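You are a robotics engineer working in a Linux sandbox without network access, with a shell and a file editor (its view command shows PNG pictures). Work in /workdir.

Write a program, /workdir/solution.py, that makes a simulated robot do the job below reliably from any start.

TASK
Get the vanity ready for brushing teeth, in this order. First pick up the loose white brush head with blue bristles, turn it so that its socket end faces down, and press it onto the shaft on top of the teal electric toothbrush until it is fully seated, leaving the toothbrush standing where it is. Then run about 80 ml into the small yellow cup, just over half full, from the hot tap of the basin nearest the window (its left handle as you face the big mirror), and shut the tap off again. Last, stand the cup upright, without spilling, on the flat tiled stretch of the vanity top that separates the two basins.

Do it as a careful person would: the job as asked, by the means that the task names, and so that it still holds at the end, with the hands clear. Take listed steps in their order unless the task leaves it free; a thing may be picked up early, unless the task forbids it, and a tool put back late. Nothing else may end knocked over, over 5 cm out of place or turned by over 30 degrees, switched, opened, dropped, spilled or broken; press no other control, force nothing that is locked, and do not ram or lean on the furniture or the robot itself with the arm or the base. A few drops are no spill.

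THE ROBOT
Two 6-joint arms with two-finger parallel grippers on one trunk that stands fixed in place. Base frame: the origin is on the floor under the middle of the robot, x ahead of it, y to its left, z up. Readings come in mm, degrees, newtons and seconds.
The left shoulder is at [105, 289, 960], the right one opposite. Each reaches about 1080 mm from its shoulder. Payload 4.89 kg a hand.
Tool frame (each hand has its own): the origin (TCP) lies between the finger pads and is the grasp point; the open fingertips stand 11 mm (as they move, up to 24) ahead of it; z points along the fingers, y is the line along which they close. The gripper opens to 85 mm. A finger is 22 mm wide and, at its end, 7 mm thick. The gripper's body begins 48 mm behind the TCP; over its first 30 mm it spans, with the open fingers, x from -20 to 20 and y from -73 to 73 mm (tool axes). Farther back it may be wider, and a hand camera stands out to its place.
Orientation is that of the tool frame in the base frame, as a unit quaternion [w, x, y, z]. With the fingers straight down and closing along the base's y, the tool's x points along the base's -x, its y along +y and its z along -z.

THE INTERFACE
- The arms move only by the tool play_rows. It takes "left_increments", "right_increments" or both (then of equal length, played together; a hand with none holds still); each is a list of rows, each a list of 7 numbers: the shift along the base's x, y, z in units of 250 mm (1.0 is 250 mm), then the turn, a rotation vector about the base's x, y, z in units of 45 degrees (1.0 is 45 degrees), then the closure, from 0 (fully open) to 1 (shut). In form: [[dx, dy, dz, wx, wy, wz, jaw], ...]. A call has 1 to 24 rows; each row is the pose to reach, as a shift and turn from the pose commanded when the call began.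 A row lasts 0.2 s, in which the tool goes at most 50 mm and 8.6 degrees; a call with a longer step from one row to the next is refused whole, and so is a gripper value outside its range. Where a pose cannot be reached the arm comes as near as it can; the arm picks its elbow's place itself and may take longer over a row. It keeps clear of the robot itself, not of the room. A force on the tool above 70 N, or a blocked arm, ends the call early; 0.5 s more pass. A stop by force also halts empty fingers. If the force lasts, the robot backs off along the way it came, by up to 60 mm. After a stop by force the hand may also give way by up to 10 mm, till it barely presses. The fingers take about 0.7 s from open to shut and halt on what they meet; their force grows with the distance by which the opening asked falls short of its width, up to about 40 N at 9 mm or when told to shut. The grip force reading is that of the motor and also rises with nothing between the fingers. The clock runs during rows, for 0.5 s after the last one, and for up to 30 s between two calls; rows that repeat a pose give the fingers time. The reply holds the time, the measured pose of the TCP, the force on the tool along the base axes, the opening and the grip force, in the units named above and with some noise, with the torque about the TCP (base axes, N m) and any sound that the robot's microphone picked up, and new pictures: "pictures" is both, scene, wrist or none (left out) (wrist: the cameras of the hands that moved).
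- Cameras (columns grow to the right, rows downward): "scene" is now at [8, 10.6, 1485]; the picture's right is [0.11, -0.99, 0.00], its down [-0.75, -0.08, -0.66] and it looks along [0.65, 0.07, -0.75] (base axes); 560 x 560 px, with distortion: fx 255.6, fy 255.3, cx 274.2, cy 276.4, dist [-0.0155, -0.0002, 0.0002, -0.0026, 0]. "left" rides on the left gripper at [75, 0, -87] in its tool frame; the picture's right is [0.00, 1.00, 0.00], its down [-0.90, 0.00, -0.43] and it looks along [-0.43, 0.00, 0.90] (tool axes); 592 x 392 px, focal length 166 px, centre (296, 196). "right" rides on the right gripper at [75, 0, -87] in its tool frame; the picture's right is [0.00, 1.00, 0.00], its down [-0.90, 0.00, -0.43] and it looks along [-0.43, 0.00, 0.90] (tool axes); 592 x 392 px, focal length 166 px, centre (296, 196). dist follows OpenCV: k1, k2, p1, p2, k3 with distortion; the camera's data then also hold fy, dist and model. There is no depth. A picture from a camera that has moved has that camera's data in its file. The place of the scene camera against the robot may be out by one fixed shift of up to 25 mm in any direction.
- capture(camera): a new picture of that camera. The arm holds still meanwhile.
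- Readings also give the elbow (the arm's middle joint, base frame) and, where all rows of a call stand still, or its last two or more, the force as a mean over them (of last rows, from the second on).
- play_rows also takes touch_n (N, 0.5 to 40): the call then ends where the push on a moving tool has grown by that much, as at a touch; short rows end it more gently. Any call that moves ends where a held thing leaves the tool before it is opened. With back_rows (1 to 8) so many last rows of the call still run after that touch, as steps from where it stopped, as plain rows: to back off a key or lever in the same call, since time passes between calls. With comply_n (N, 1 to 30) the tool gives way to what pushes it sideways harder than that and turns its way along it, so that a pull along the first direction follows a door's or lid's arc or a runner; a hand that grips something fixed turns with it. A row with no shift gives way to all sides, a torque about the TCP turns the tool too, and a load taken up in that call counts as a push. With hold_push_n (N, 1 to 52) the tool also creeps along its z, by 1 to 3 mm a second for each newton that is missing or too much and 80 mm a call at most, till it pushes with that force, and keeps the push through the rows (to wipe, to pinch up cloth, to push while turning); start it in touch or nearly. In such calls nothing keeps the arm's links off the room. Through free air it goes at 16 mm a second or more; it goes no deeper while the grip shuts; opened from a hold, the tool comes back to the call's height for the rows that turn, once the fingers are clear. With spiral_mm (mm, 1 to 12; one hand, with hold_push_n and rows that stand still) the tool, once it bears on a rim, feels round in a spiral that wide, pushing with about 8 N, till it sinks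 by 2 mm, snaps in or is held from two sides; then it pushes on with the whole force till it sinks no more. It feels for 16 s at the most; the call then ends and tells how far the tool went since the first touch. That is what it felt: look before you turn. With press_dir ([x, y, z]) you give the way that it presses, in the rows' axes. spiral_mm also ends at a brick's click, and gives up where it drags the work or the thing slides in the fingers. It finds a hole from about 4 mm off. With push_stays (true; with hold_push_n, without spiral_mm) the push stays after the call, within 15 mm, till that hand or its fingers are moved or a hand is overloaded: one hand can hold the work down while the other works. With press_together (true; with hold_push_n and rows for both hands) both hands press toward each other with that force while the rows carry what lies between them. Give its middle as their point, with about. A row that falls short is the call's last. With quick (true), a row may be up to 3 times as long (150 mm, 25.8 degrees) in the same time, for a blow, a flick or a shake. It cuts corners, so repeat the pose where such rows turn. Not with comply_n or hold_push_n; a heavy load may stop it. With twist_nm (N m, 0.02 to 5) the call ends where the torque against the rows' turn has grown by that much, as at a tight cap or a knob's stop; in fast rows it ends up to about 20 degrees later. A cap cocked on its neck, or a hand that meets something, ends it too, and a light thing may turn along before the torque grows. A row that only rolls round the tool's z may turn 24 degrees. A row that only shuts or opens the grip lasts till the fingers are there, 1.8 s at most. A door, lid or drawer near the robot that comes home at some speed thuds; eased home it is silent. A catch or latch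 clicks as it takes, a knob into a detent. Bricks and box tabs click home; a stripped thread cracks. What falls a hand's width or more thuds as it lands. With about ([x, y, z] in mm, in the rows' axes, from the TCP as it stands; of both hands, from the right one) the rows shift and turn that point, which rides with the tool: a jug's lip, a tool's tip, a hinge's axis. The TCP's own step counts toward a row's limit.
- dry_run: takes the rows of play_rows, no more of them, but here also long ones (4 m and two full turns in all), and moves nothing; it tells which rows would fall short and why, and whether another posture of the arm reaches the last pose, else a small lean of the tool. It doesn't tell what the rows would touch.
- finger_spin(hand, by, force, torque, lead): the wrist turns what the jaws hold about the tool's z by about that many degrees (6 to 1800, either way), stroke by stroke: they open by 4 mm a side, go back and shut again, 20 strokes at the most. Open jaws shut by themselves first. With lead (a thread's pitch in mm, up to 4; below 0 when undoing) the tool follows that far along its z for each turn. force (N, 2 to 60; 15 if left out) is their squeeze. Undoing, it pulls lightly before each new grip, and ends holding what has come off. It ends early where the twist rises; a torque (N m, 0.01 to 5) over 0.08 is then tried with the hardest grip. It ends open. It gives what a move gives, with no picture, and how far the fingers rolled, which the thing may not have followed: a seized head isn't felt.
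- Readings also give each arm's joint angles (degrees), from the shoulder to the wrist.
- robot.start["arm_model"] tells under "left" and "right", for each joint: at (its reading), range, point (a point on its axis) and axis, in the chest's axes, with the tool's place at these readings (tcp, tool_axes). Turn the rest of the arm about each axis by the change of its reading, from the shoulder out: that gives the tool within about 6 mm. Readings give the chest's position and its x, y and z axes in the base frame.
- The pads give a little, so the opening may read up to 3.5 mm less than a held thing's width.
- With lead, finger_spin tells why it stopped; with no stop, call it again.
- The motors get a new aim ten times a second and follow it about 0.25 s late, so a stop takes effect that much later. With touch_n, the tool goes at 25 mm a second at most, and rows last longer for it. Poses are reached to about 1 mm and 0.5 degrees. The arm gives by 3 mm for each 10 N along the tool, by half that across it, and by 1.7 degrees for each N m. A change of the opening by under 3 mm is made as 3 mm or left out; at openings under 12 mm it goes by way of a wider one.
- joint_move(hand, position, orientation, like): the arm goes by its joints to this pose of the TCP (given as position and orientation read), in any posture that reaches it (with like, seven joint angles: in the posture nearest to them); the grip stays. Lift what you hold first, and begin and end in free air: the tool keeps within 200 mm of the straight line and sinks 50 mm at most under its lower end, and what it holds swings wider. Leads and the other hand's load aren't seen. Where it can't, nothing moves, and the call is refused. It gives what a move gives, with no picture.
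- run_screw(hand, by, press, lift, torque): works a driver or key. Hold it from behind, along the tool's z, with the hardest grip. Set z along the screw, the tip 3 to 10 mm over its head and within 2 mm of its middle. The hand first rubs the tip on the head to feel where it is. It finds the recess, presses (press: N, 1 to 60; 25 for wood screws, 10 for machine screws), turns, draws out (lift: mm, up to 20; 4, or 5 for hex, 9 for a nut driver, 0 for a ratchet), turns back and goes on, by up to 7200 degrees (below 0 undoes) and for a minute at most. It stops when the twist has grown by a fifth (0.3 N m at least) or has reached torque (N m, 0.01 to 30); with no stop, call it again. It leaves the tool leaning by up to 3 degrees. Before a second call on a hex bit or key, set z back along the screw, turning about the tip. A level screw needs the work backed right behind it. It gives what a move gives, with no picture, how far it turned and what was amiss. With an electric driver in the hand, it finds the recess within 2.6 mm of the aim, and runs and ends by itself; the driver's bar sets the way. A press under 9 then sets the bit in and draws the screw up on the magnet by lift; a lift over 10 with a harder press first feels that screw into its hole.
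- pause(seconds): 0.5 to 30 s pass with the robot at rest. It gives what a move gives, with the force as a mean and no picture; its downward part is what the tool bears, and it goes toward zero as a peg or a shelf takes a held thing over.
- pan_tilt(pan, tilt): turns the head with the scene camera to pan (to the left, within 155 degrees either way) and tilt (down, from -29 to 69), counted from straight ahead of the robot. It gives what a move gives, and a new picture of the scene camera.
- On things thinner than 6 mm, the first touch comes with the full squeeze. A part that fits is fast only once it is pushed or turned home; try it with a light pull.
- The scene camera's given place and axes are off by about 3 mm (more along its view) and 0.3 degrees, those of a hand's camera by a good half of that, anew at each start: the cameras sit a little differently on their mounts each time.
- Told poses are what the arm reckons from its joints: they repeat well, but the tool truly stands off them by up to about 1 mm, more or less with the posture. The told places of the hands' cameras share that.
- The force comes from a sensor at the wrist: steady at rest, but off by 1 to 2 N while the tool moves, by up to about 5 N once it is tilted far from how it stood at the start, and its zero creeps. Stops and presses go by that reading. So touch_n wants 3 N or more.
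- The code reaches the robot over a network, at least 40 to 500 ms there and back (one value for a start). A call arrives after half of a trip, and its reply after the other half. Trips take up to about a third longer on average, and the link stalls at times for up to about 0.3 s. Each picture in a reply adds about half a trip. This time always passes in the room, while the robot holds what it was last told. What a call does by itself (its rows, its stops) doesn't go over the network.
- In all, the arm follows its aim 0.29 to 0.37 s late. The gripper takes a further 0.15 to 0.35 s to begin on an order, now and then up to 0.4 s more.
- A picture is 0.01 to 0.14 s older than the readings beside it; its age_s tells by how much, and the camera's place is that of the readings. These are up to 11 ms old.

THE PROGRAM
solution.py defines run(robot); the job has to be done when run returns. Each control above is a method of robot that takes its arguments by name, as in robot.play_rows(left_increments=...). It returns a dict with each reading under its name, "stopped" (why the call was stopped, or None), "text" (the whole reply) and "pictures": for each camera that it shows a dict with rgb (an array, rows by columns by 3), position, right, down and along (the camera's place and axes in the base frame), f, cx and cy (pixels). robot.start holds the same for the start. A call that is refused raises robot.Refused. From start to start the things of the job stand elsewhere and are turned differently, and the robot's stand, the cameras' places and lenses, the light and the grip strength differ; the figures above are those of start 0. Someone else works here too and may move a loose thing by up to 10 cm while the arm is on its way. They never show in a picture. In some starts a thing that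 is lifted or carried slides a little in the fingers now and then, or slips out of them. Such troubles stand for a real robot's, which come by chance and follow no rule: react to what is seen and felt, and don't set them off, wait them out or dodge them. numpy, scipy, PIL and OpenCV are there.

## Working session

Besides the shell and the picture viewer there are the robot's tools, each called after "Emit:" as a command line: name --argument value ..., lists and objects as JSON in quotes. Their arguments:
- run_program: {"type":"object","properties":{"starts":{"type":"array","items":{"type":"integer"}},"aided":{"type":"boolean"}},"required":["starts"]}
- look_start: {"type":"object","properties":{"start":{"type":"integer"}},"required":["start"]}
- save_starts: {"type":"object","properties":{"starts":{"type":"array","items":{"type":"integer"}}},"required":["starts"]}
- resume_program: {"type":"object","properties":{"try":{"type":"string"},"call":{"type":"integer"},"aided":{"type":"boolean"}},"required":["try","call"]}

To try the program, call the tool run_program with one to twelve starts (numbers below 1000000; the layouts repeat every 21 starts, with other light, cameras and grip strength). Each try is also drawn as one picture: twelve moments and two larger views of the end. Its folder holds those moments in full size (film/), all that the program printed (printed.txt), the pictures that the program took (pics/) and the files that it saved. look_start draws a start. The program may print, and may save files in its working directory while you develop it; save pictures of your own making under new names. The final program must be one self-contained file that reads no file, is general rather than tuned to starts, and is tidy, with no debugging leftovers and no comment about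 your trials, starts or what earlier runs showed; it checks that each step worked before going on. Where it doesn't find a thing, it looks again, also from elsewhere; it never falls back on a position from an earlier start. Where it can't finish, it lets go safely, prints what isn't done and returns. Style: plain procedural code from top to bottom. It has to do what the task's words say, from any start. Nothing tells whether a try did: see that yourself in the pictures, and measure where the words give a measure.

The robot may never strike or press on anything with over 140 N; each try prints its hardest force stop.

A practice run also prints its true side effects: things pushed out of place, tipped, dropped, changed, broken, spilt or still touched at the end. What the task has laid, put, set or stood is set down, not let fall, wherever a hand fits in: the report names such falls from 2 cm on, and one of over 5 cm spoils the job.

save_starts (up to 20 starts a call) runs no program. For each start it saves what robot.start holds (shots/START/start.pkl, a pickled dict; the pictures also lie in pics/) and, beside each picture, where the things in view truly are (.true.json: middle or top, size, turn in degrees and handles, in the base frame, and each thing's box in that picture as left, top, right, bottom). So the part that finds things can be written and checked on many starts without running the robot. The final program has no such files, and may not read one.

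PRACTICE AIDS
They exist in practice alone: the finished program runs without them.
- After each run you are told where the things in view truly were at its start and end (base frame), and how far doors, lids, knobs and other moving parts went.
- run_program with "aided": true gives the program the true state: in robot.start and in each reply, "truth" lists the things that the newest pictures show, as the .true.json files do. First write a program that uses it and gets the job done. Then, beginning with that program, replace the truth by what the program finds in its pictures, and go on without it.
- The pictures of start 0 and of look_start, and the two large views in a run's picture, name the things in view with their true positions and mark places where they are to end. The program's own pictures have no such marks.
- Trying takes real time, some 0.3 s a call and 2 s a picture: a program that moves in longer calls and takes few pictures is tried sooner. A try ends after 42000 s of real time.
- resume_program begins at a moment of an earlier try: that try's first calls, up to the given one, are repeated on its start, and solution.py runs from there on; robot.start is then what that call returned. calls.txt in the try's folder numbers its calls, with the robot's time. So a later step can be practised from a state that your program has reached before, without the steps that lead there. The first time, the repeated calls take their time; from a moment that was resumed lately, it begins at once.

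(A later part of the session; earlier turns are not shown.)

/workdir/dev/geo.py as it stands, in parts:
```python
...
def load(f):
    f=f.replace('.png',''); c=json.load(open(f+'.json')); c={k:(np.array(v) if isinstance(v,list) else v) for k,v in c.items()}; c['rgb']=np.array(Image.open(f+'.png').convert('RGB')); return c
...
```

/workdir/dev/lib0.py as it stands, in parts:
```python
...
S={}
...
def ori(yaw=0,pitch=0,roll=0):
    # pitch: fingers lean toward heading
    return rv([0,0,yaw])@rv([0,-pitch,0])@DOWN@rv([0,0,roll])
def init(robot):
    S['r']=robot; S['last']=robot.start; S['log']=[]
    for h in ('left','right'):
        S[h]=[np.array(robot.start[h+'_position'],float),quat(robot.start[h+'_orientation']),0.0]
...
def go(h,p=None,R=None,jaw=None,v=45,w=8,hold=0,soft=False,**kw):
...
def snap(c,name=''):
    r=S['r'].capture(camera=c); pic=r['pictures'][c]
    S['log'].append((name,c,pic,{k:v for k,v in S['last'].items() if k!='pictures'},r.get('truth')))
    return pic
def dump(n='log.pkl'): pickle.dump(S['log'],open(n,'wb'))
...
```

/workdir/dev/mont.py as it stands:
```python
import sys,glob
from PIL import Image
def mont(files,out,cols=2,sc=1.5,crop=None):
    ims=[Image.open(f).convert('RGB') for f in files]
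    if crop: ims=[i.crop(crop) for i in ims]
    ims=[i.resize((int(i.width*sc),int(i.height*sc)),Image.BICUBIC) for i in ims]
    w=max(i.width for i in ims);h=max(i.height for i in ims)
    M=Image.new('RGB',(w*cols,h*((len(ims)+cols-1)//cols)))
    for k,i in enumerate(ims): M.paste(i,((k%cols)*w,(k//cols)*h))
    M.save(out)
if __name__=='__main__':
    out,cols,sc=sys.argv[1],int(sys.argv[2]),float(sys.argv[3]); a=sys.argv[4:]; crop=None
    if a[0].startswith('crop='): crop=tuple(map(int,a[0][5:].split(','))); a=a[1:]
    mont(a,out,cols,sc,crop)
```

View /tmp/a.png

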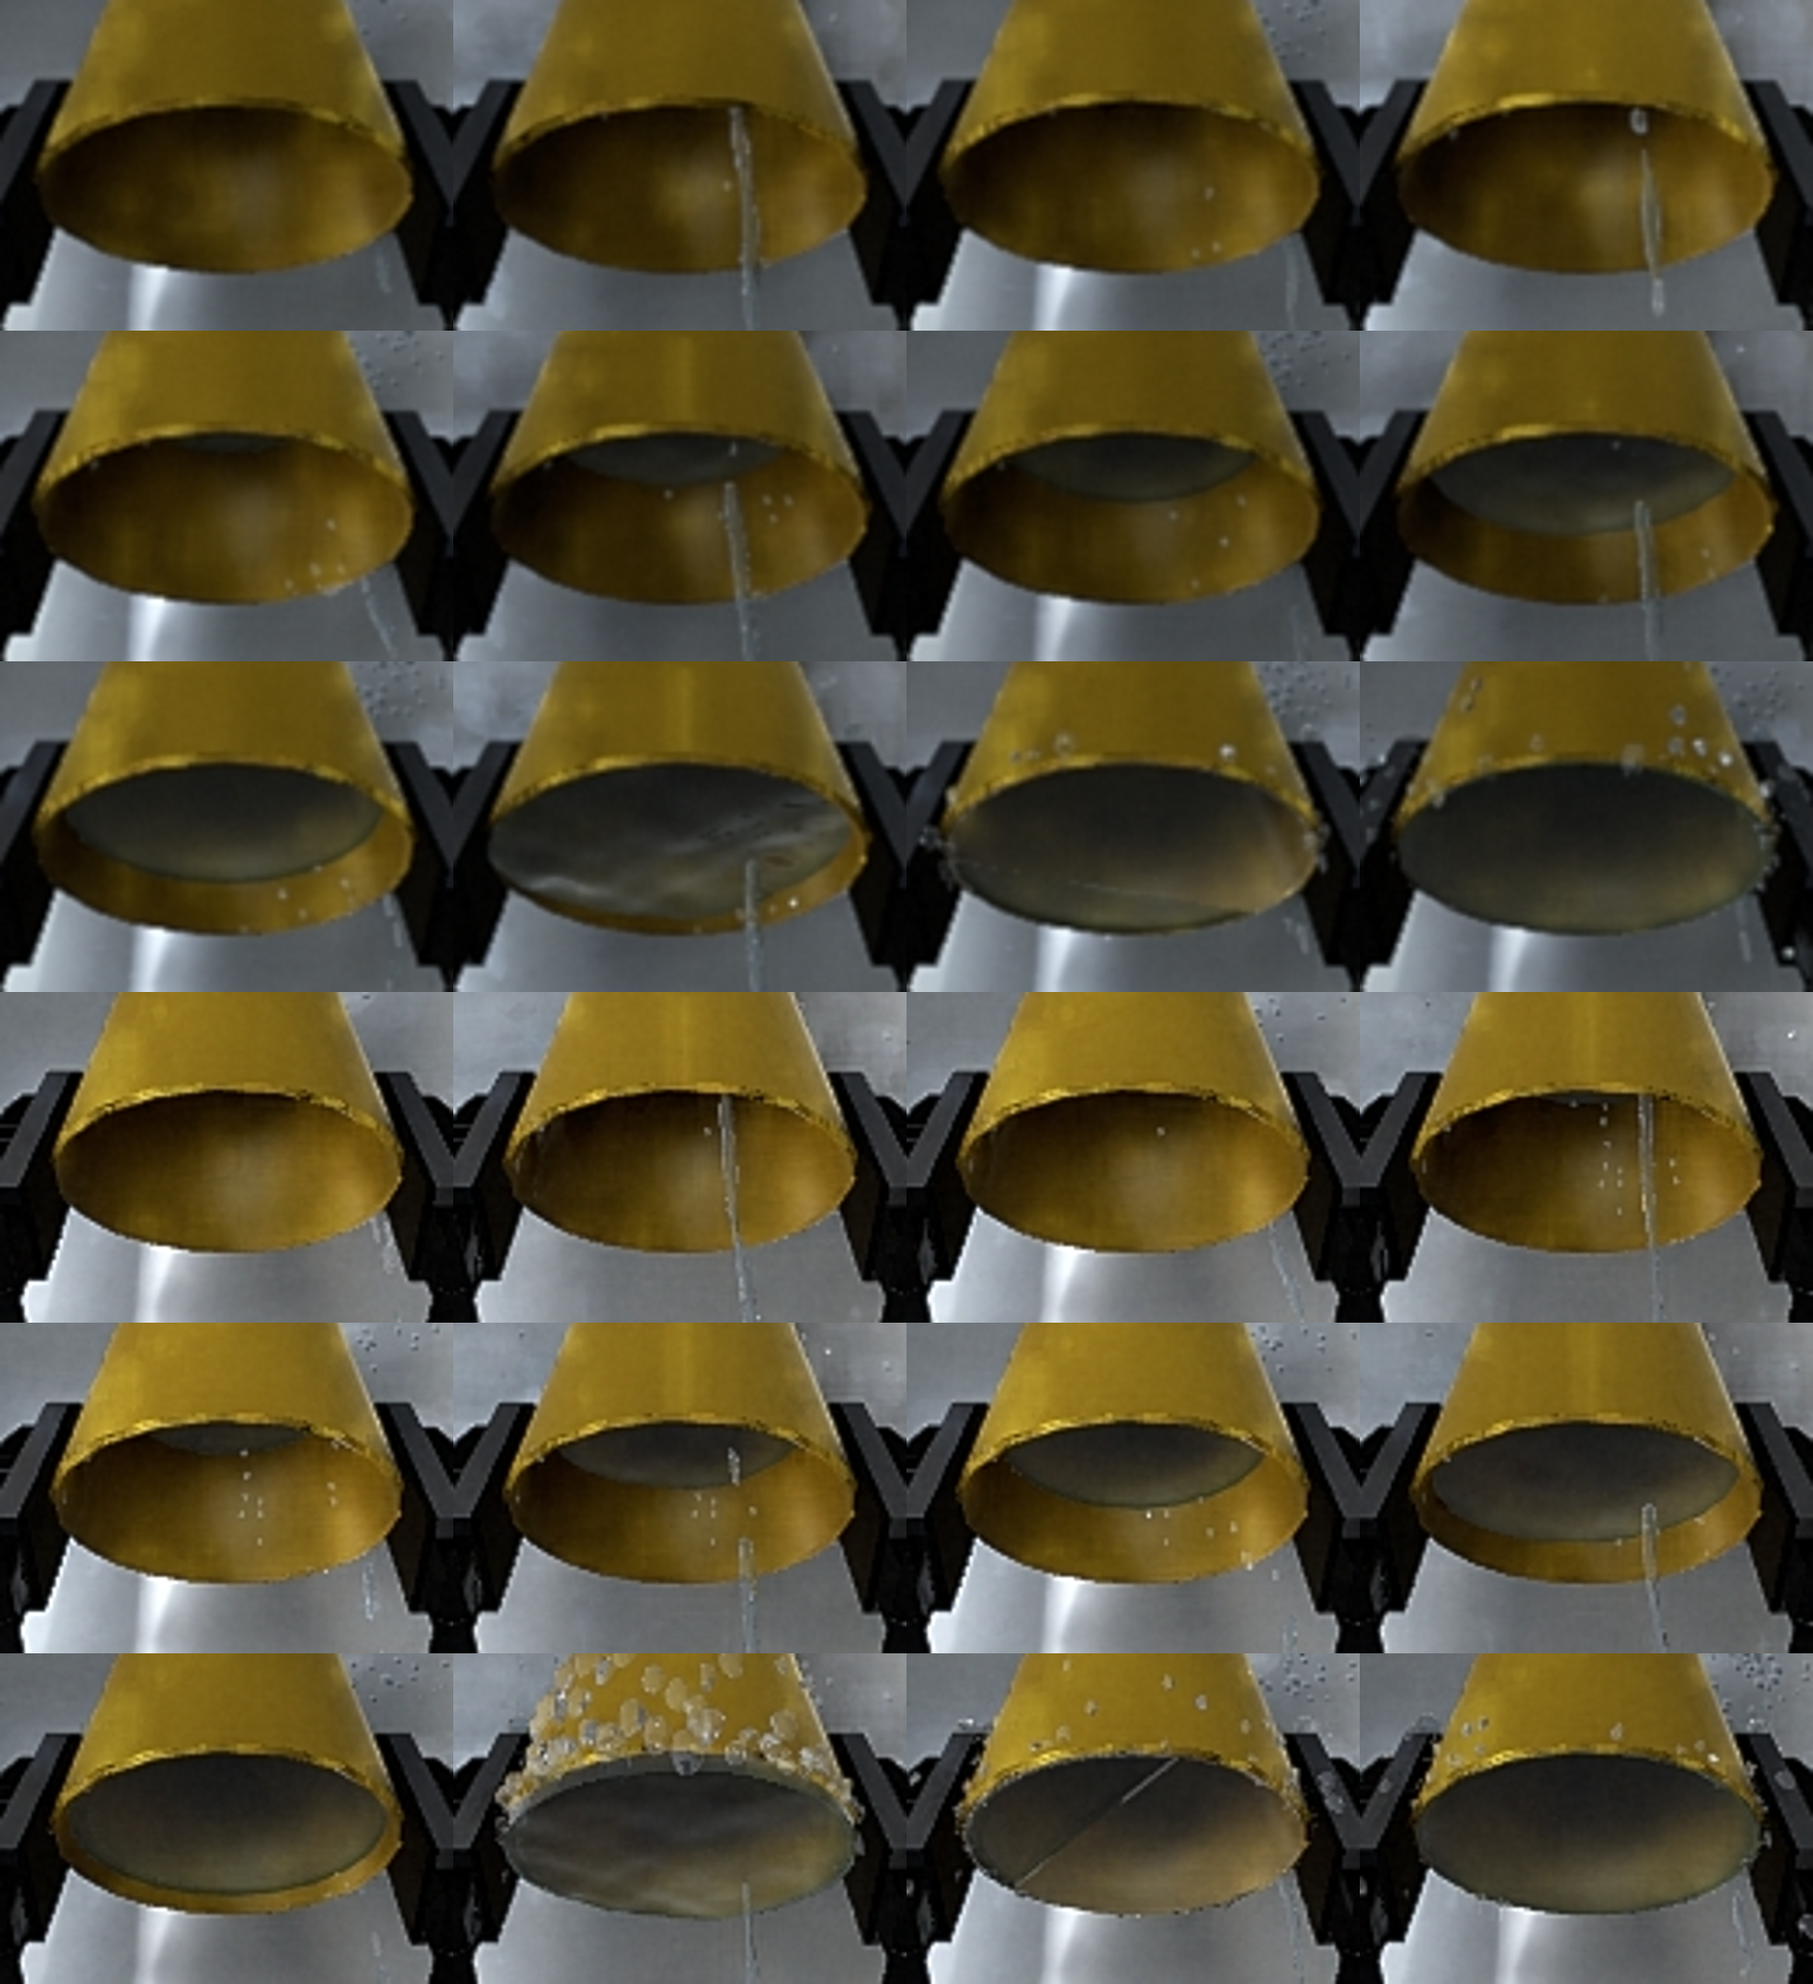

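```bash
cd /workdir; python - <<'E'
import pickle,glob
for d in sorted(glob.glob('runs/0*_start*')):
    try: L=pickle.load(open(d+'/log.pkl','rb'))
    except Exception as e: print(d,'no log',len(glob.glob(d+'/pics/*.png'))); continue
    print(d,[(n,c[0],[int(x) for x in p['position']]) for n,c,p,r,t in L][:24])
E
python dev/mont.py /tmp/a.png 2 1.6 shots/0/pics/000_scene.png shots/14/pics/000_scene.png shots/3/pics/000_scene.png shots/20/pics/000_scene.png; ls runs/004_start0/pics runs/008_start0/pics runs/009_start0/pics | grep png | tr '\n' ' '
```

```text
runs/002_start1 no log 3
runs/004_start0 [('basin', 'l', [565, 501, 1236]), ('tap', 'l', [724, 521, 1188]), ('hot', 'l', [679, 600, 1116]), ('spout', 'l', [625, 521, 1009]), ('over', 'l', [540, 187, 1287]), ('head', 'l', [540, 201, 1097]), ('head2', 'l', [540, 191, 1037]), ('tb', 'r', [522, -5, 1108]), ('tb2', 'r', [550, 10, 1128]), ('tb3', 'r', [622, 52, 1216]), ('', 's', [8, 10, 1485])]
runs/005_start0 [('see hand', 'r', [494, 58, 1218]), ('pre', 'l', [756, 754, 1155]), ('pre', 'r', [494, 58, 1218])]
runs/006_start0 [('see hand', 'r', [608, 165, 1048]), ('', 'r', [608, 165, 1049]), ('', 'r', [608, 165, 1049]), ('', 'r', [608, 165, 1049]), ('pre', 'l', [668, 576, 933]), ('grip', 'l', [669, 589, 935]), ('', 'l', [695, 636, 947]), ('', 'r', [609, 165, 1048]), ('', 'l', [700, 643, 952]), ('', 'r', [609, 165, 1048]), ('', 'l', [706, 649, 957]), ('', 'r', [609, 165, 1048]), ('', 'l', [711, 653, 960]), ('', 'r', [609, 165, 1048]), ('', 'l', [713, 654, 961]), ('', 'r', [609, 165, 1048]), ('', 'l', [717, 656, 963]), ('', 'r', [609, 165, 1048]), ('', 'l', [721, 659, 965]), ('', 'r', [609, 165, 1049]), ('', 'l', [722, 661, 966]), ('', 'r', [609, 165, 1049]), ('', 'l', [719, 660, 964]), ('', 'r', [608, 165, 1048])]
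runs/007_start0 [('side', 'r', [539, -10, 1228]), ('side', 'r', [539, -10, 1228]), ('front', 'r', [539, -10, 1228]), ('front', 'r', [539, -10, 1228]), ('pre', 'l', [840, 754, 1112]), ('grip', 'l', [855, 754, 1057]), ('', 'l', [851, 753, 1057]), ('', 'r', [608, 166, 1068]), ('', 'l', [845, 751, 1057]), ('', 'r', [608, 166, 1068]), ('', 'l', [837, 747, 1057]), ('', 'r', [608, 166, 1068]), ('', 'l', [827, 742, 1057]), ('', 'r', [608, 166, 1068]), ('', 'l', [819, 737, 1057]), ('', 'r', [608, 166, 1068]), ('', 'l', [802, 723, 1057]), ('', 'r', [608, 166, 1068]), ('', 'l', [816, 735, 1056]), ('', 'r', [608, 166, 1068]), ('', 'l', [835, 746, 1056]), ('', 'r', [608, 166, 1068]), ('', 'l', [844, 751, 1055]), ('', 'r', [608, 166, 1068])]
runs/008_start0 [('pre', 'l', [566, 187, 1074]), ('grip', 'l', [565, 187, 1044]), ('lift', 'l', [565, 188, 1294]), ('turned', 'l', [560, 217, 1143]), ('empty', 'r', [571, -27, 1108]), ('above', 'l', [600, 179, 1070]), ('above', 'r', [570, -27, 1108]), ('in', 'l', [601, 179, 1062]), ('in', 'r', [570, -27, 1107]), ('in', 'l', [600, 178, 1060]), ('in', 'r', [570, -28, 1106]), ('in', 'l', [600, 178, 1054]), ('in', 'r', [570, -30, 1105])]
runs/009_start0 [('', 'l', [600, 177, 1038]), ('', 'l', [559, 218, 1079])]
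runs/010_start0 [('precup', 'l', [728, 288, 1071]), ('atcup', 'l', [738, 260, 1008]), ('grip', 'l', [738, 261, 1009])]
runs/011_start0 [('precup', 'l', [729, 286, 1086]), ('atcup', 'l', [740, 258, 1023]), ('grip', 'l', [739, 258, 1023]), ('', 'l', [603, 621, 1116]), ('', 'l', [603, 621, 942]), ('', 'l', [660, 593, 911]), ('', 'l', [583, 635, 977]), ('', 'l', [583, 660, 1147])]
runs/012_start0 []
runs/013_start0 [('', 'l', [612, 590, 951]), ('', 'l', [657, 589, 945]), ('', 'l', [613, 590, 951]), ('', 'l', [657, 590, 945]), ('', 'l', [613, 590, 951]), ('', 'l', [657, 589, 945]), ('', 'l', [613, 590, 951]), ('', 'l', [657, 590, 945]), ('', 'l', [612, 589, 951]), ('', 'l', [657, 590, 946]), ('', 'l', [612, 589, 950]), ('', 'l', [657, 590, 945]), ('', 'l', [612, 589, 951]), ('', 'l', [776, 333, 1089]), ('', 'l', [809, 316, 1147])]
runs/013_start21 [('', 'l', [613, 588, 950]), ('', 'l', [658, 587, 944]), ('', 'l', [613, 588, 950]), ('', 'l', [658, 587, 945]), ('', 'l', [613, 587, 951]), ('', 'l', [658, 587, 945]), ('', 'l', [613, 587, 951]), ('', 'l', [658, 587, 945]), ('', 'l', [614, 588, 951]), ('', 'l', [658, 587, 945]), ('', 'l', [613, 587, 951]), ('', 'l', [658, 587, 946]), ('', 'l', [613, 587, 951]), ('', 'l', [776, 330, 1089]), ('', 'l', [809, 316, 1146])]
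000_left.png 000_right.png 000_scene.png 003_left.png 006_left.png 008_left.png 009_left.png 011_left.png 015_left.png 018_left.png 020_left.png 026_right.png 029_right.png 031_right.png 032_scene.png 000_left.png 000_right.png 000_scene.png 005_left.png 009_left.png 011_left.png 014_left.png 016_right.png 019_left.png 020_right.png 024_left.png 025_right.png 028_left.png 029_right.png 033_left.png 034_right.png 021_right.png 025_right.png 030_right.png 035_right.png 039_right.png 044_right.png 049_right.png 055_right.png 057_right.png 059_right.png 061_right.png 064_right.png 066_right.png 068_right.png 070_right.png 073_right.png 075_right.png 077_right.png 079_right.png 080_left.png 084_right.png 086_right.png 087_left.png 
```

View /tmp/a.png

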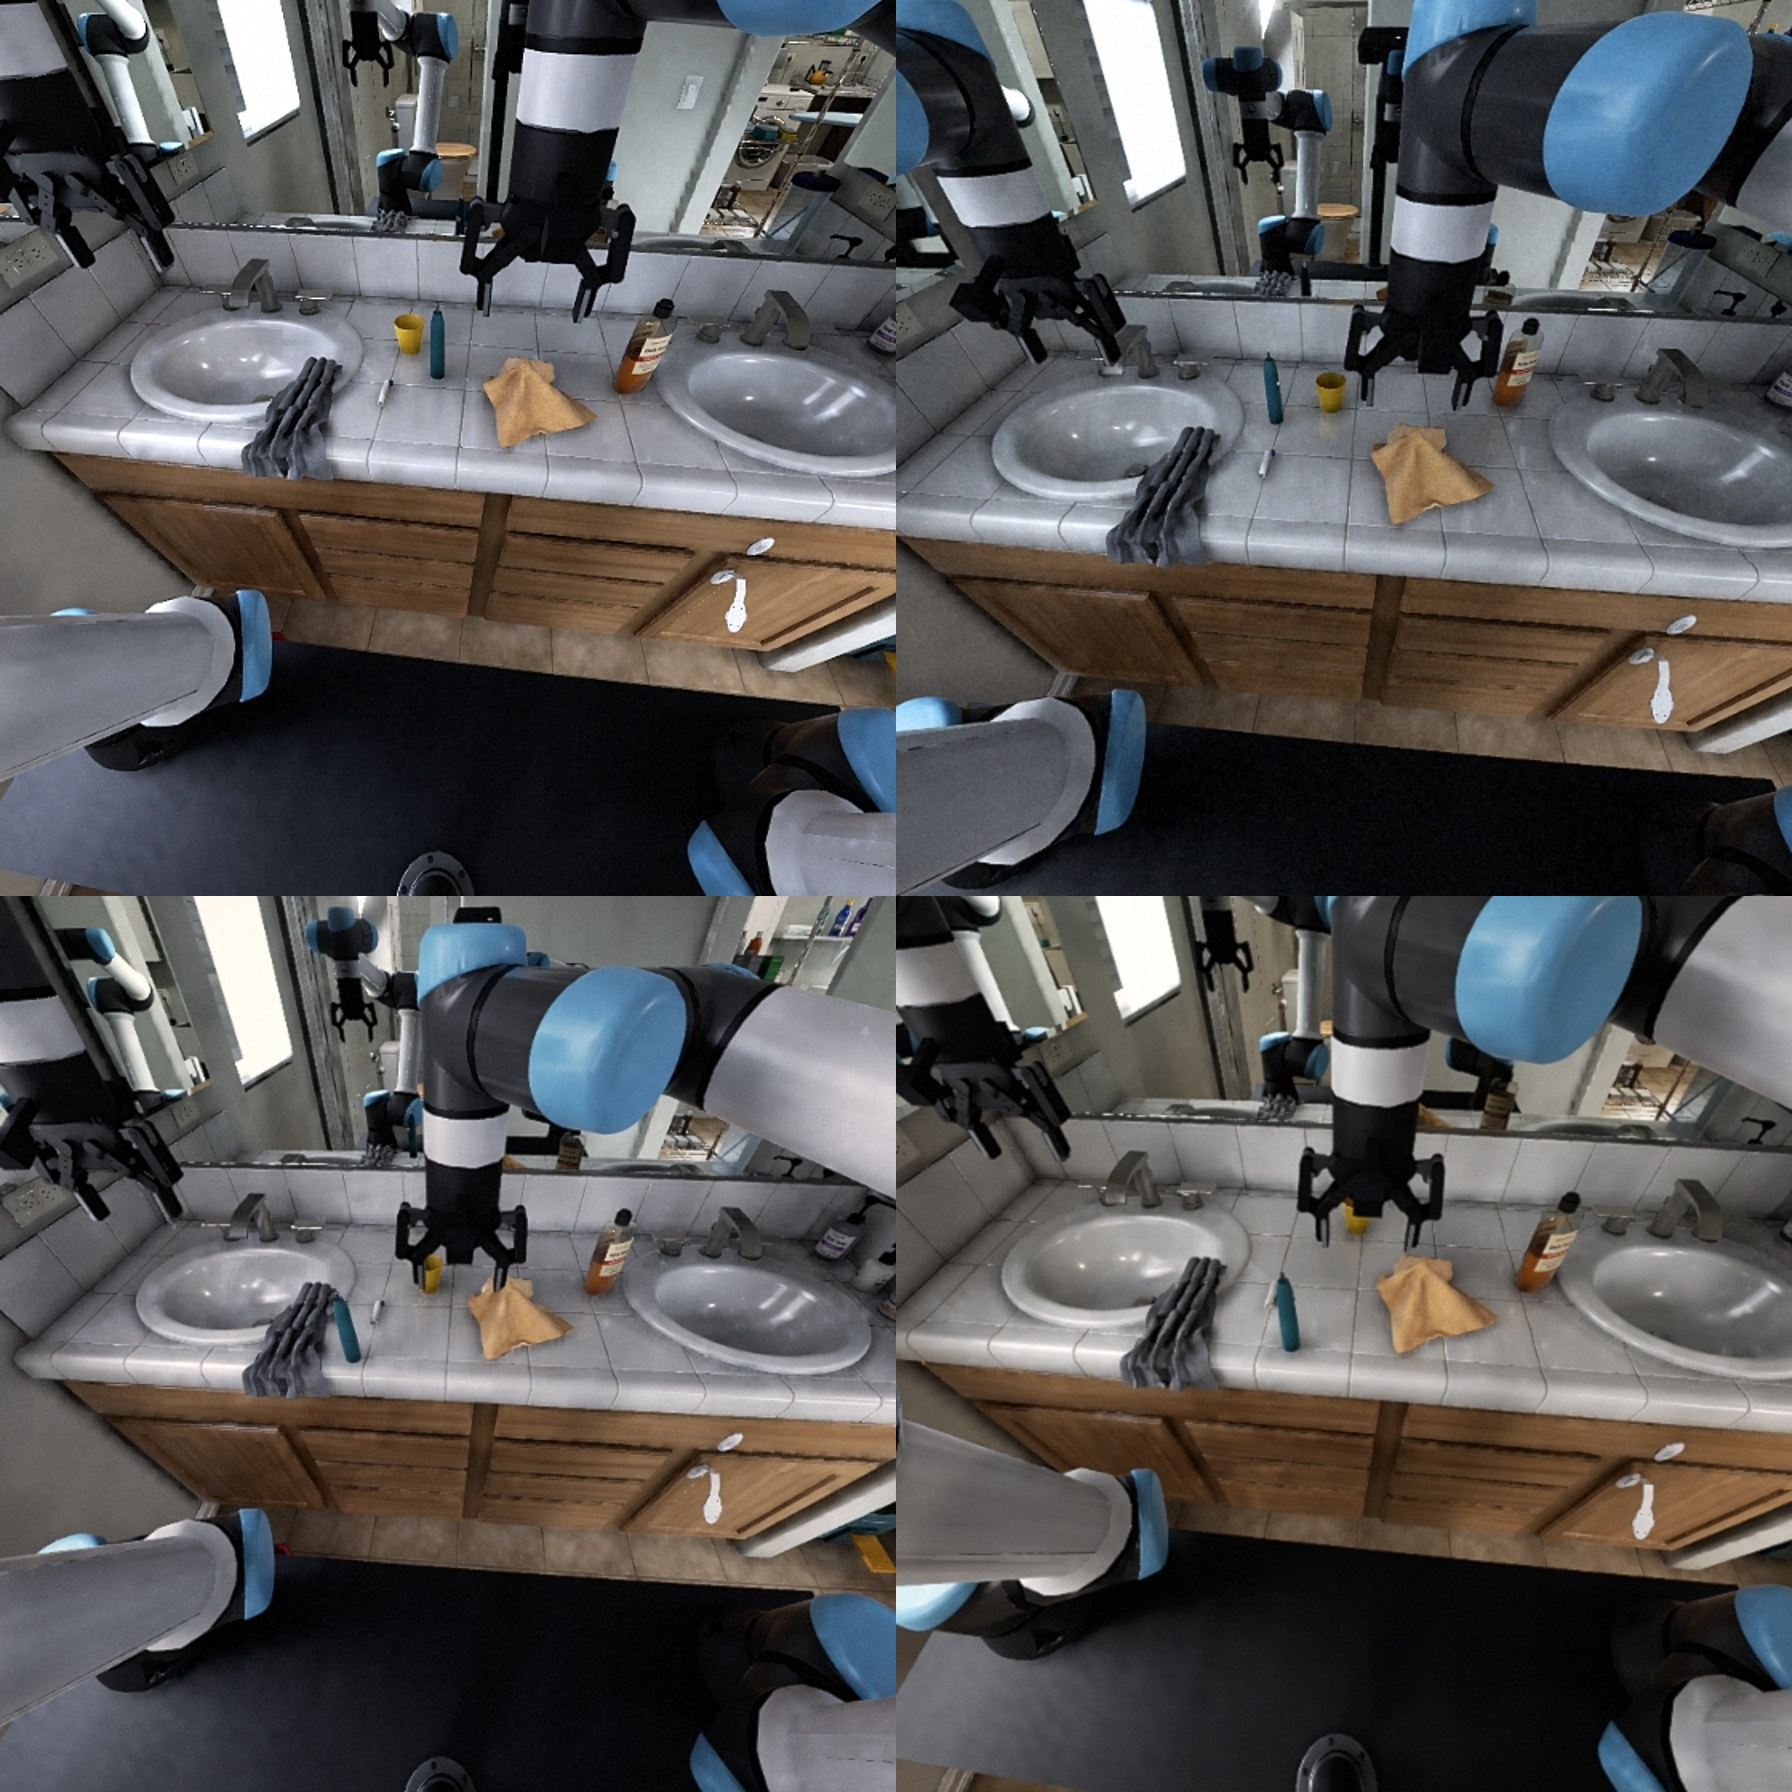

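```bash
cd /workdir; P=runs/004_start0/pics; Q=runs/008_start0/pics; python dev/mont.py /tmp/a.png 3 1.0 $P/003_left.png $P/006_left.png $P/008_left.png $P/011_left.png $P/015_left.png $P/018_left.png $Q/019_left.png $Q/020_right.png $P/031_right.png
```

```text
(no output)
```

View /tmp/a.png

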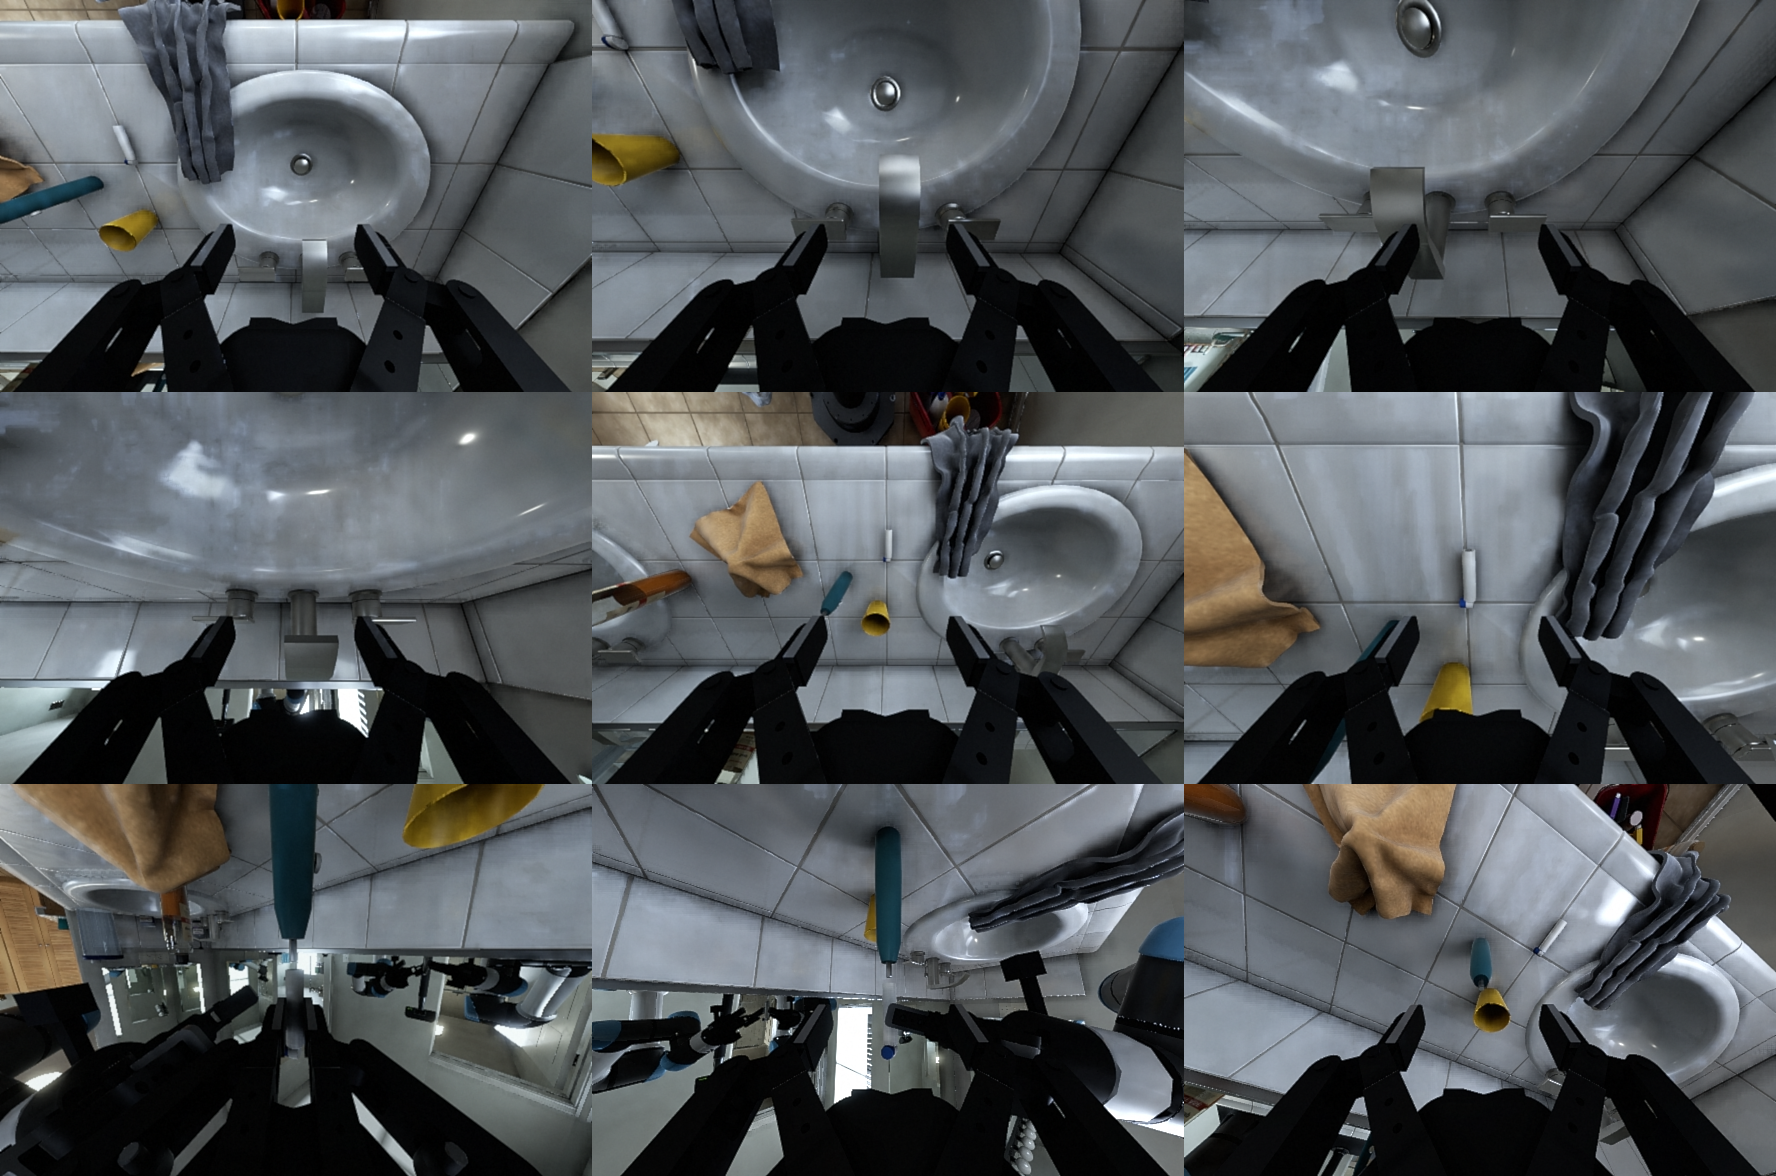

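```bash
cd /workdir; python - <<'E'
import json,pickle
import numpy as np
for s in range(21):
    T={}
    for c in ['scene','left','right']:
        for t in json.load(open(f'shots/{s}/pics/000_{c}.true.json'))['things']:
            T.setdefault(t['name'],t)
    d=pickle.load(open(f'shots/{s}/start.pkl','rb'))
    if s==0: print(list(T)); print(T['worn toothbrush head'],T['window side hot tap']); print(d['arm_model']['left']['range'])
    g=lambda k:[ [int(x) for x in t['centre'][:2]]+[t.get('yaw')] for n,t in T.items() if k in n][:1]
    print(s,[int(x) for x in d['left_position']],d['left_orientation'],[int(x) for x in d['right_position']],'head',g('toothbrush head'),'tb',g('electric'),'cup',g('rinse cup'),'tap',g('window side hot'))
E
cat dev/e6.py; cat dev/e5.py
```

```text
['electric toothbrush', 'rinse cup', 'vanity top', 'grey cleaning cloth', 'orange cleaning cloth', 'dish soap bottle lid']
def tt():
    T=S['r'].capture(camera='right')['truth']
    for t in T:
        if t['name'] in('worn toothbrush head','electric toothbrush'): print('      ',t['name'][:8],t['centre'],t['tilt'],t['foot_top_z'])
def run(robot):
    init(robot); S['left'][2]=1
    tb=np.array([688,89,1079.])
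    Ro=ori(45,55); hd=np.array([.707,.707,0])
    cam=tb-200*hd+[0,0,30]
    go('right',cam-Ro@[75,0,-87],Ro,jaw=1)
    Ri=ori(-45,75); q=tb-Ri@[29,0,28.5]
    go('left',q+[0,0,30],Ri); go('left',q+[0,0,5])
    a=np.array([.707,.707,0])
    for off in (1,2,3,4,-1,-2,-3):
        go('left',q+off*a+[0,0,5])
        r=go('left',q+off*a+[0,0,-9],v=2,touch_n=3); print('off',off,meas('left')[0]-q,r['left_force']); tt()
        go('left',q+off*a+[0,0,5],v=3)
    go('left',q+[0,0,5]); go('left',q+[0,0,-9],v=2)
    for dz in range(11,34,2):
        r=go('left',q+[0,0,-dz],hold=2); brief(r); tt()
        if r['left_force'][2]>50: break
    snap('left')
    brief(go('left',q+[0,0,-15],v=3,hold=2))
    brief(go('left',jaw=0.5,hold=4)); tt()
    go('left',q-60*Ri[:,2]); tt(); snap('left')
    dump()
def tp(n):
    t=[x for x in S['r'].capture(camera='scene')['truth'] if x['name']==n]; return t[0] if t else None
def run(robot):
    init(robot)
    tb=np.array([688,89,1079.])
    Ro=ori(45,55); d=Ro[:,2]; hd=np.array([.707,.707,0])
    cam=tb-165*hd+[0,0,30]
    go('right',cam-Ro@[75,0,-87]-120*hd,Ro)
    th=-15; R=ori(0,th)
    g=np.array([610,187,920.])   # point on the head's axis
    tipz=914.5+11*abs(np.sin(np.radians(th)))
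    off=23.5-(920-tipz)/np.cos(np.radians(th))
    p=g-off*R[:,2]
    go('left',p+[0,0,250],R,jaw=0.55)
    go('left',p+[0,0,30]); snap('left','pre')
    brief(go('left',p,v=6,touch_n=6))
    brief(go('left',jaw=1,hold=5)); snap('left','grip')
    brief(go('left',p+[0,0,250])); snap('left','lift')
    Ri=ori(-45,90+th)
    sock=R.T@(np.array([580,187,920.])-p)
    print('sock',sock)
    q=tb-Ri@sock
    brief(go('left',q+[-40,40,80],Ri)); snap('left','turned')
    go('right',cam-Ro@[75,0,-87],Ro); snap('right','empty')
    brief(go('left',q+[0,0,30])); 
    brief(go('left',q+[0,0,6])); snap('left','above'); snap('right','above')
    print(truth('worn toothbrush head'))
    for dz,n in ((-8,4),(-20,10),(-25,20)):
        brief(go('left',q+[0,0,dz],v=2,touch_n=n)); brief(robot.pause(seconds=.5)); snap('left','in'); snap('right','in')
        print(truth('worn toothbrush head'),truth('electric toothbrush'))
    dump()Traceback (most recent call last):
  File "<stdin>", line 9, in <module>
KeyError: 'worn toothbrush head'
```

```bash
cd /workdir; python - <<'E'
import json,pickle
import numpy as np
for s in range(21):
    T={}
    for c in ['scene','left','right']:
        for t in json.load(open(f'shots/{s}/pics/000_{c}.true.json'))['things']:
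            T.setdefault(t['name'],t)
    d=pickle.load(open(f'shots/{s}/start.pkl','rb'))
    if s==0: print(d['arm_model']['left']['range'])
    g=lambda k:[ [int(x) for x in t['centre'][:2]]+[t.get('yaw')] for n,t in T.items() if k in n][:1]
    print(s,[int(x) for x in d['left_position']],d['left_orientation'],[int(x) for x in d['right_position']],'head',g('toothbrush head'),'tb',g('electric'),'cup',g('rinse cup'),'grey',g('grey cl'))
E
cat > dev/e9.py <<'E'
def run(robot):
    init(robot)
    go('right',[380,-380,1270],ori(0,0))
    go('left',[650,400,1250],ori(0,0)); snap('left','A')
    T=S['log'][-1][4]
    g=np.array([t for t in T if t['name']=='grey cleaning cloth'][0]['centre'],float)
    d=np.array([round((g[0]-529)/50)*50,round((g[1]-337)/50)*50,0.]); print(d)
    go('left',d+[840,570,1160],ori(0,20)); snap('left','B')
    go('left',d+[760,400,1230],ori(0,5)); 
    go('left',d+[740,110,1230],ori(0,5)); snap('left','C')
    go('left',d+[660,187,1160],ori(0,-15)); snap('left','D')
    dump()
E
cat dev/lib0.py dev/e9.py > solution.py
```

```text
[[-170.0, 170.0], [-95.0, 112.0], [0.0, 0.0], [2.0, 164.0], [-66.0, 273.0], [-170.0, 170.0], [-175.0, 175.0]]
0 [398, 394, 1280] [0.0, 0.0, 1.0, 0.0] [385, -42, 1259] head [] tb [[688, 89, 119.0]] cup [[775, 161, 59.0]] grey [[529, 337, None]]
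1 [393, 505, 1277] [-0.001, 0.0, 1.0, 0.0] [384, 50, 1189] head [[615, 287, 90.0]] tb [[572, 113, -102.0]] cup [[837, 278, 31.0]] grey [[529, 437, None]]
2 [506, 423, 1222] [-0.001, -0.001, 1.0, 0.0] [445, -484, 1189] head [[615, 237, 90.0]] tb [[855, 16, 142.0]] cup [[815, 278, -57.0]] grey [[529, 387, None]]
3 [400, 392, 1264] [0.0, 0.0, 1.0, 0.0] [388, 9, 1190] head [[615, 187, 90.0]] tb [[487, 211, 137.0]] cup [[715, 83, -10.0]] grey [[529, 337, None]]
4 [432, 442, 1272] [0.0, 0.0, 1.0, 0.0] [429, -482, 1218] head [[615, 237, 90.0]] tb [[700, 89, 64.0]] cup [[716, 189, -4.0]] grey [[529, 387, None]]
5 [539, 523, 1224] [0.0, 0.0, 1.0, 0.0] [387, -13, 1254] head [] tb [[705, 148, -37.0]] cup [[795, 55, 163.0]] grey [[529, 337, None]]
6 [381, 410, 1300] [-0.001, 0.0, 1.0, 0.0] [387, 30, 1222] head [[615, 237, 90.0]] tb [[539, 87, 76.0]] cup [[867, 164, 39.0]] grey [[529, 387, None]]
7 [408, 383, 1282] [0.0, 0.0, 1.0, 0.0] [386, -25, 1224] head [[615, 187, 90.0]] tb [[599, 82, 15.0]] cup [[736, 228, 93.0]] grey [[529, 337, None]]
8 [420, 370, 1239] [-0.002, 0.0, 1.0, 0.0] [388, 4, 1229] head [[615, 187, 90.0]] tb [[488, 171, -114.0]] cup [[833, 136, 84.0]] grey [[529, 337, None]]
9 [454, 450, 1218] [0.001, -0.001, 1.0, 0.0] [388, -10, 1214] head [[565, 237, 90.0]] tb [[466, 81, -48.0]] cup [[761, 260, -127.0]] grey [[479, 387, None]]
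10 [382, 279, 1309] [0.001, -0.001, 1.0, 0.0] [419, -524, 1216] head [] tb [[795, -83, -115.0]] cup [[725, 119, 66.0]] grey [[529, 337, None]]
11 [472, 484, 1219] [0.0, 0.0, 1.0, 0.0] [386, 31, 1189] head [[565, 187, 90.0]] tb [[511, 123, -160.0]] cup [[793, 149, -76.0]] grey [[479, 337, None]]
12 [374, 417, 1314] [0.001, -0.001, 1.0, 0.001] [387, 35, 1266] head [] tb [[550, 135, -66.0]] cup [[838, 160, 115.0]] grey [[529, 437, None]]
13 [393, 398, 1312] [0.0, 0.0, 1.0, 0.0] [386, -45, 1226] head [[565, 187, 90.0]] tb [[569, 87, -109.0]] cup [[797, 99, 0.0]] grey [[479, 337, None]]
14 [430, 359, 1223] [0.0, 0.0, 1.0, 0.0] [385, -41, 1218] head [[565, 187, 90.0]] tb [[700, 195, -11.0]] cup [[757, 83, -162.0]] grey [[479, 337, None]]
15 [366, 301, 1296] [0.0, 0.0, 1.0, 0.0] [414, -524, 1190] head [] tb [[762, -50, 96.0]] cup [[826, 122, -119.0]] grey [[529, 337, None]]
16 [408, 384, 1285] [-0.001, 0.0, 1.0, 0.001] [386, -27, 1251] head [] tb [[632, 23, -68.0]] cup [[830, 58, 12.0]] grey [[529, 337, None]]
17 [338, 332, 1316] [0.001, 0.0, 1.0, 0.0] [416, -517, 1252] head [] tb [[779, -21, 49.0]] cup [[862, 227, -32.0]] grey [[529, 337, None]]
18 [474, 457, 1259] [-0.001, -0.001, 1.0, 0.0] [386, -36, 1190] head [[615, 187, 90.0]] tb [[531, 106, -128.0]] cup [[721, 174, 146.0]] grey [[529, 337, None]]
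19 [378, 286, 1317] [0.001, 0.0, 1.0, -0.001] [387, -24, 1280] head [] tb [[507, 80, 77.0]] cup [[797, 47, 102.0]] grey [[529, 337, None]]
20 [469, 442, 1233] [0.0, 0.0, 1.0, 0.0] [387, 14, 1190] head [[565, 187, 90.0]] tb [[446, 132, 58.0]] cup [[799, 42, 172.0]] grey [[479, 337, None]]
```

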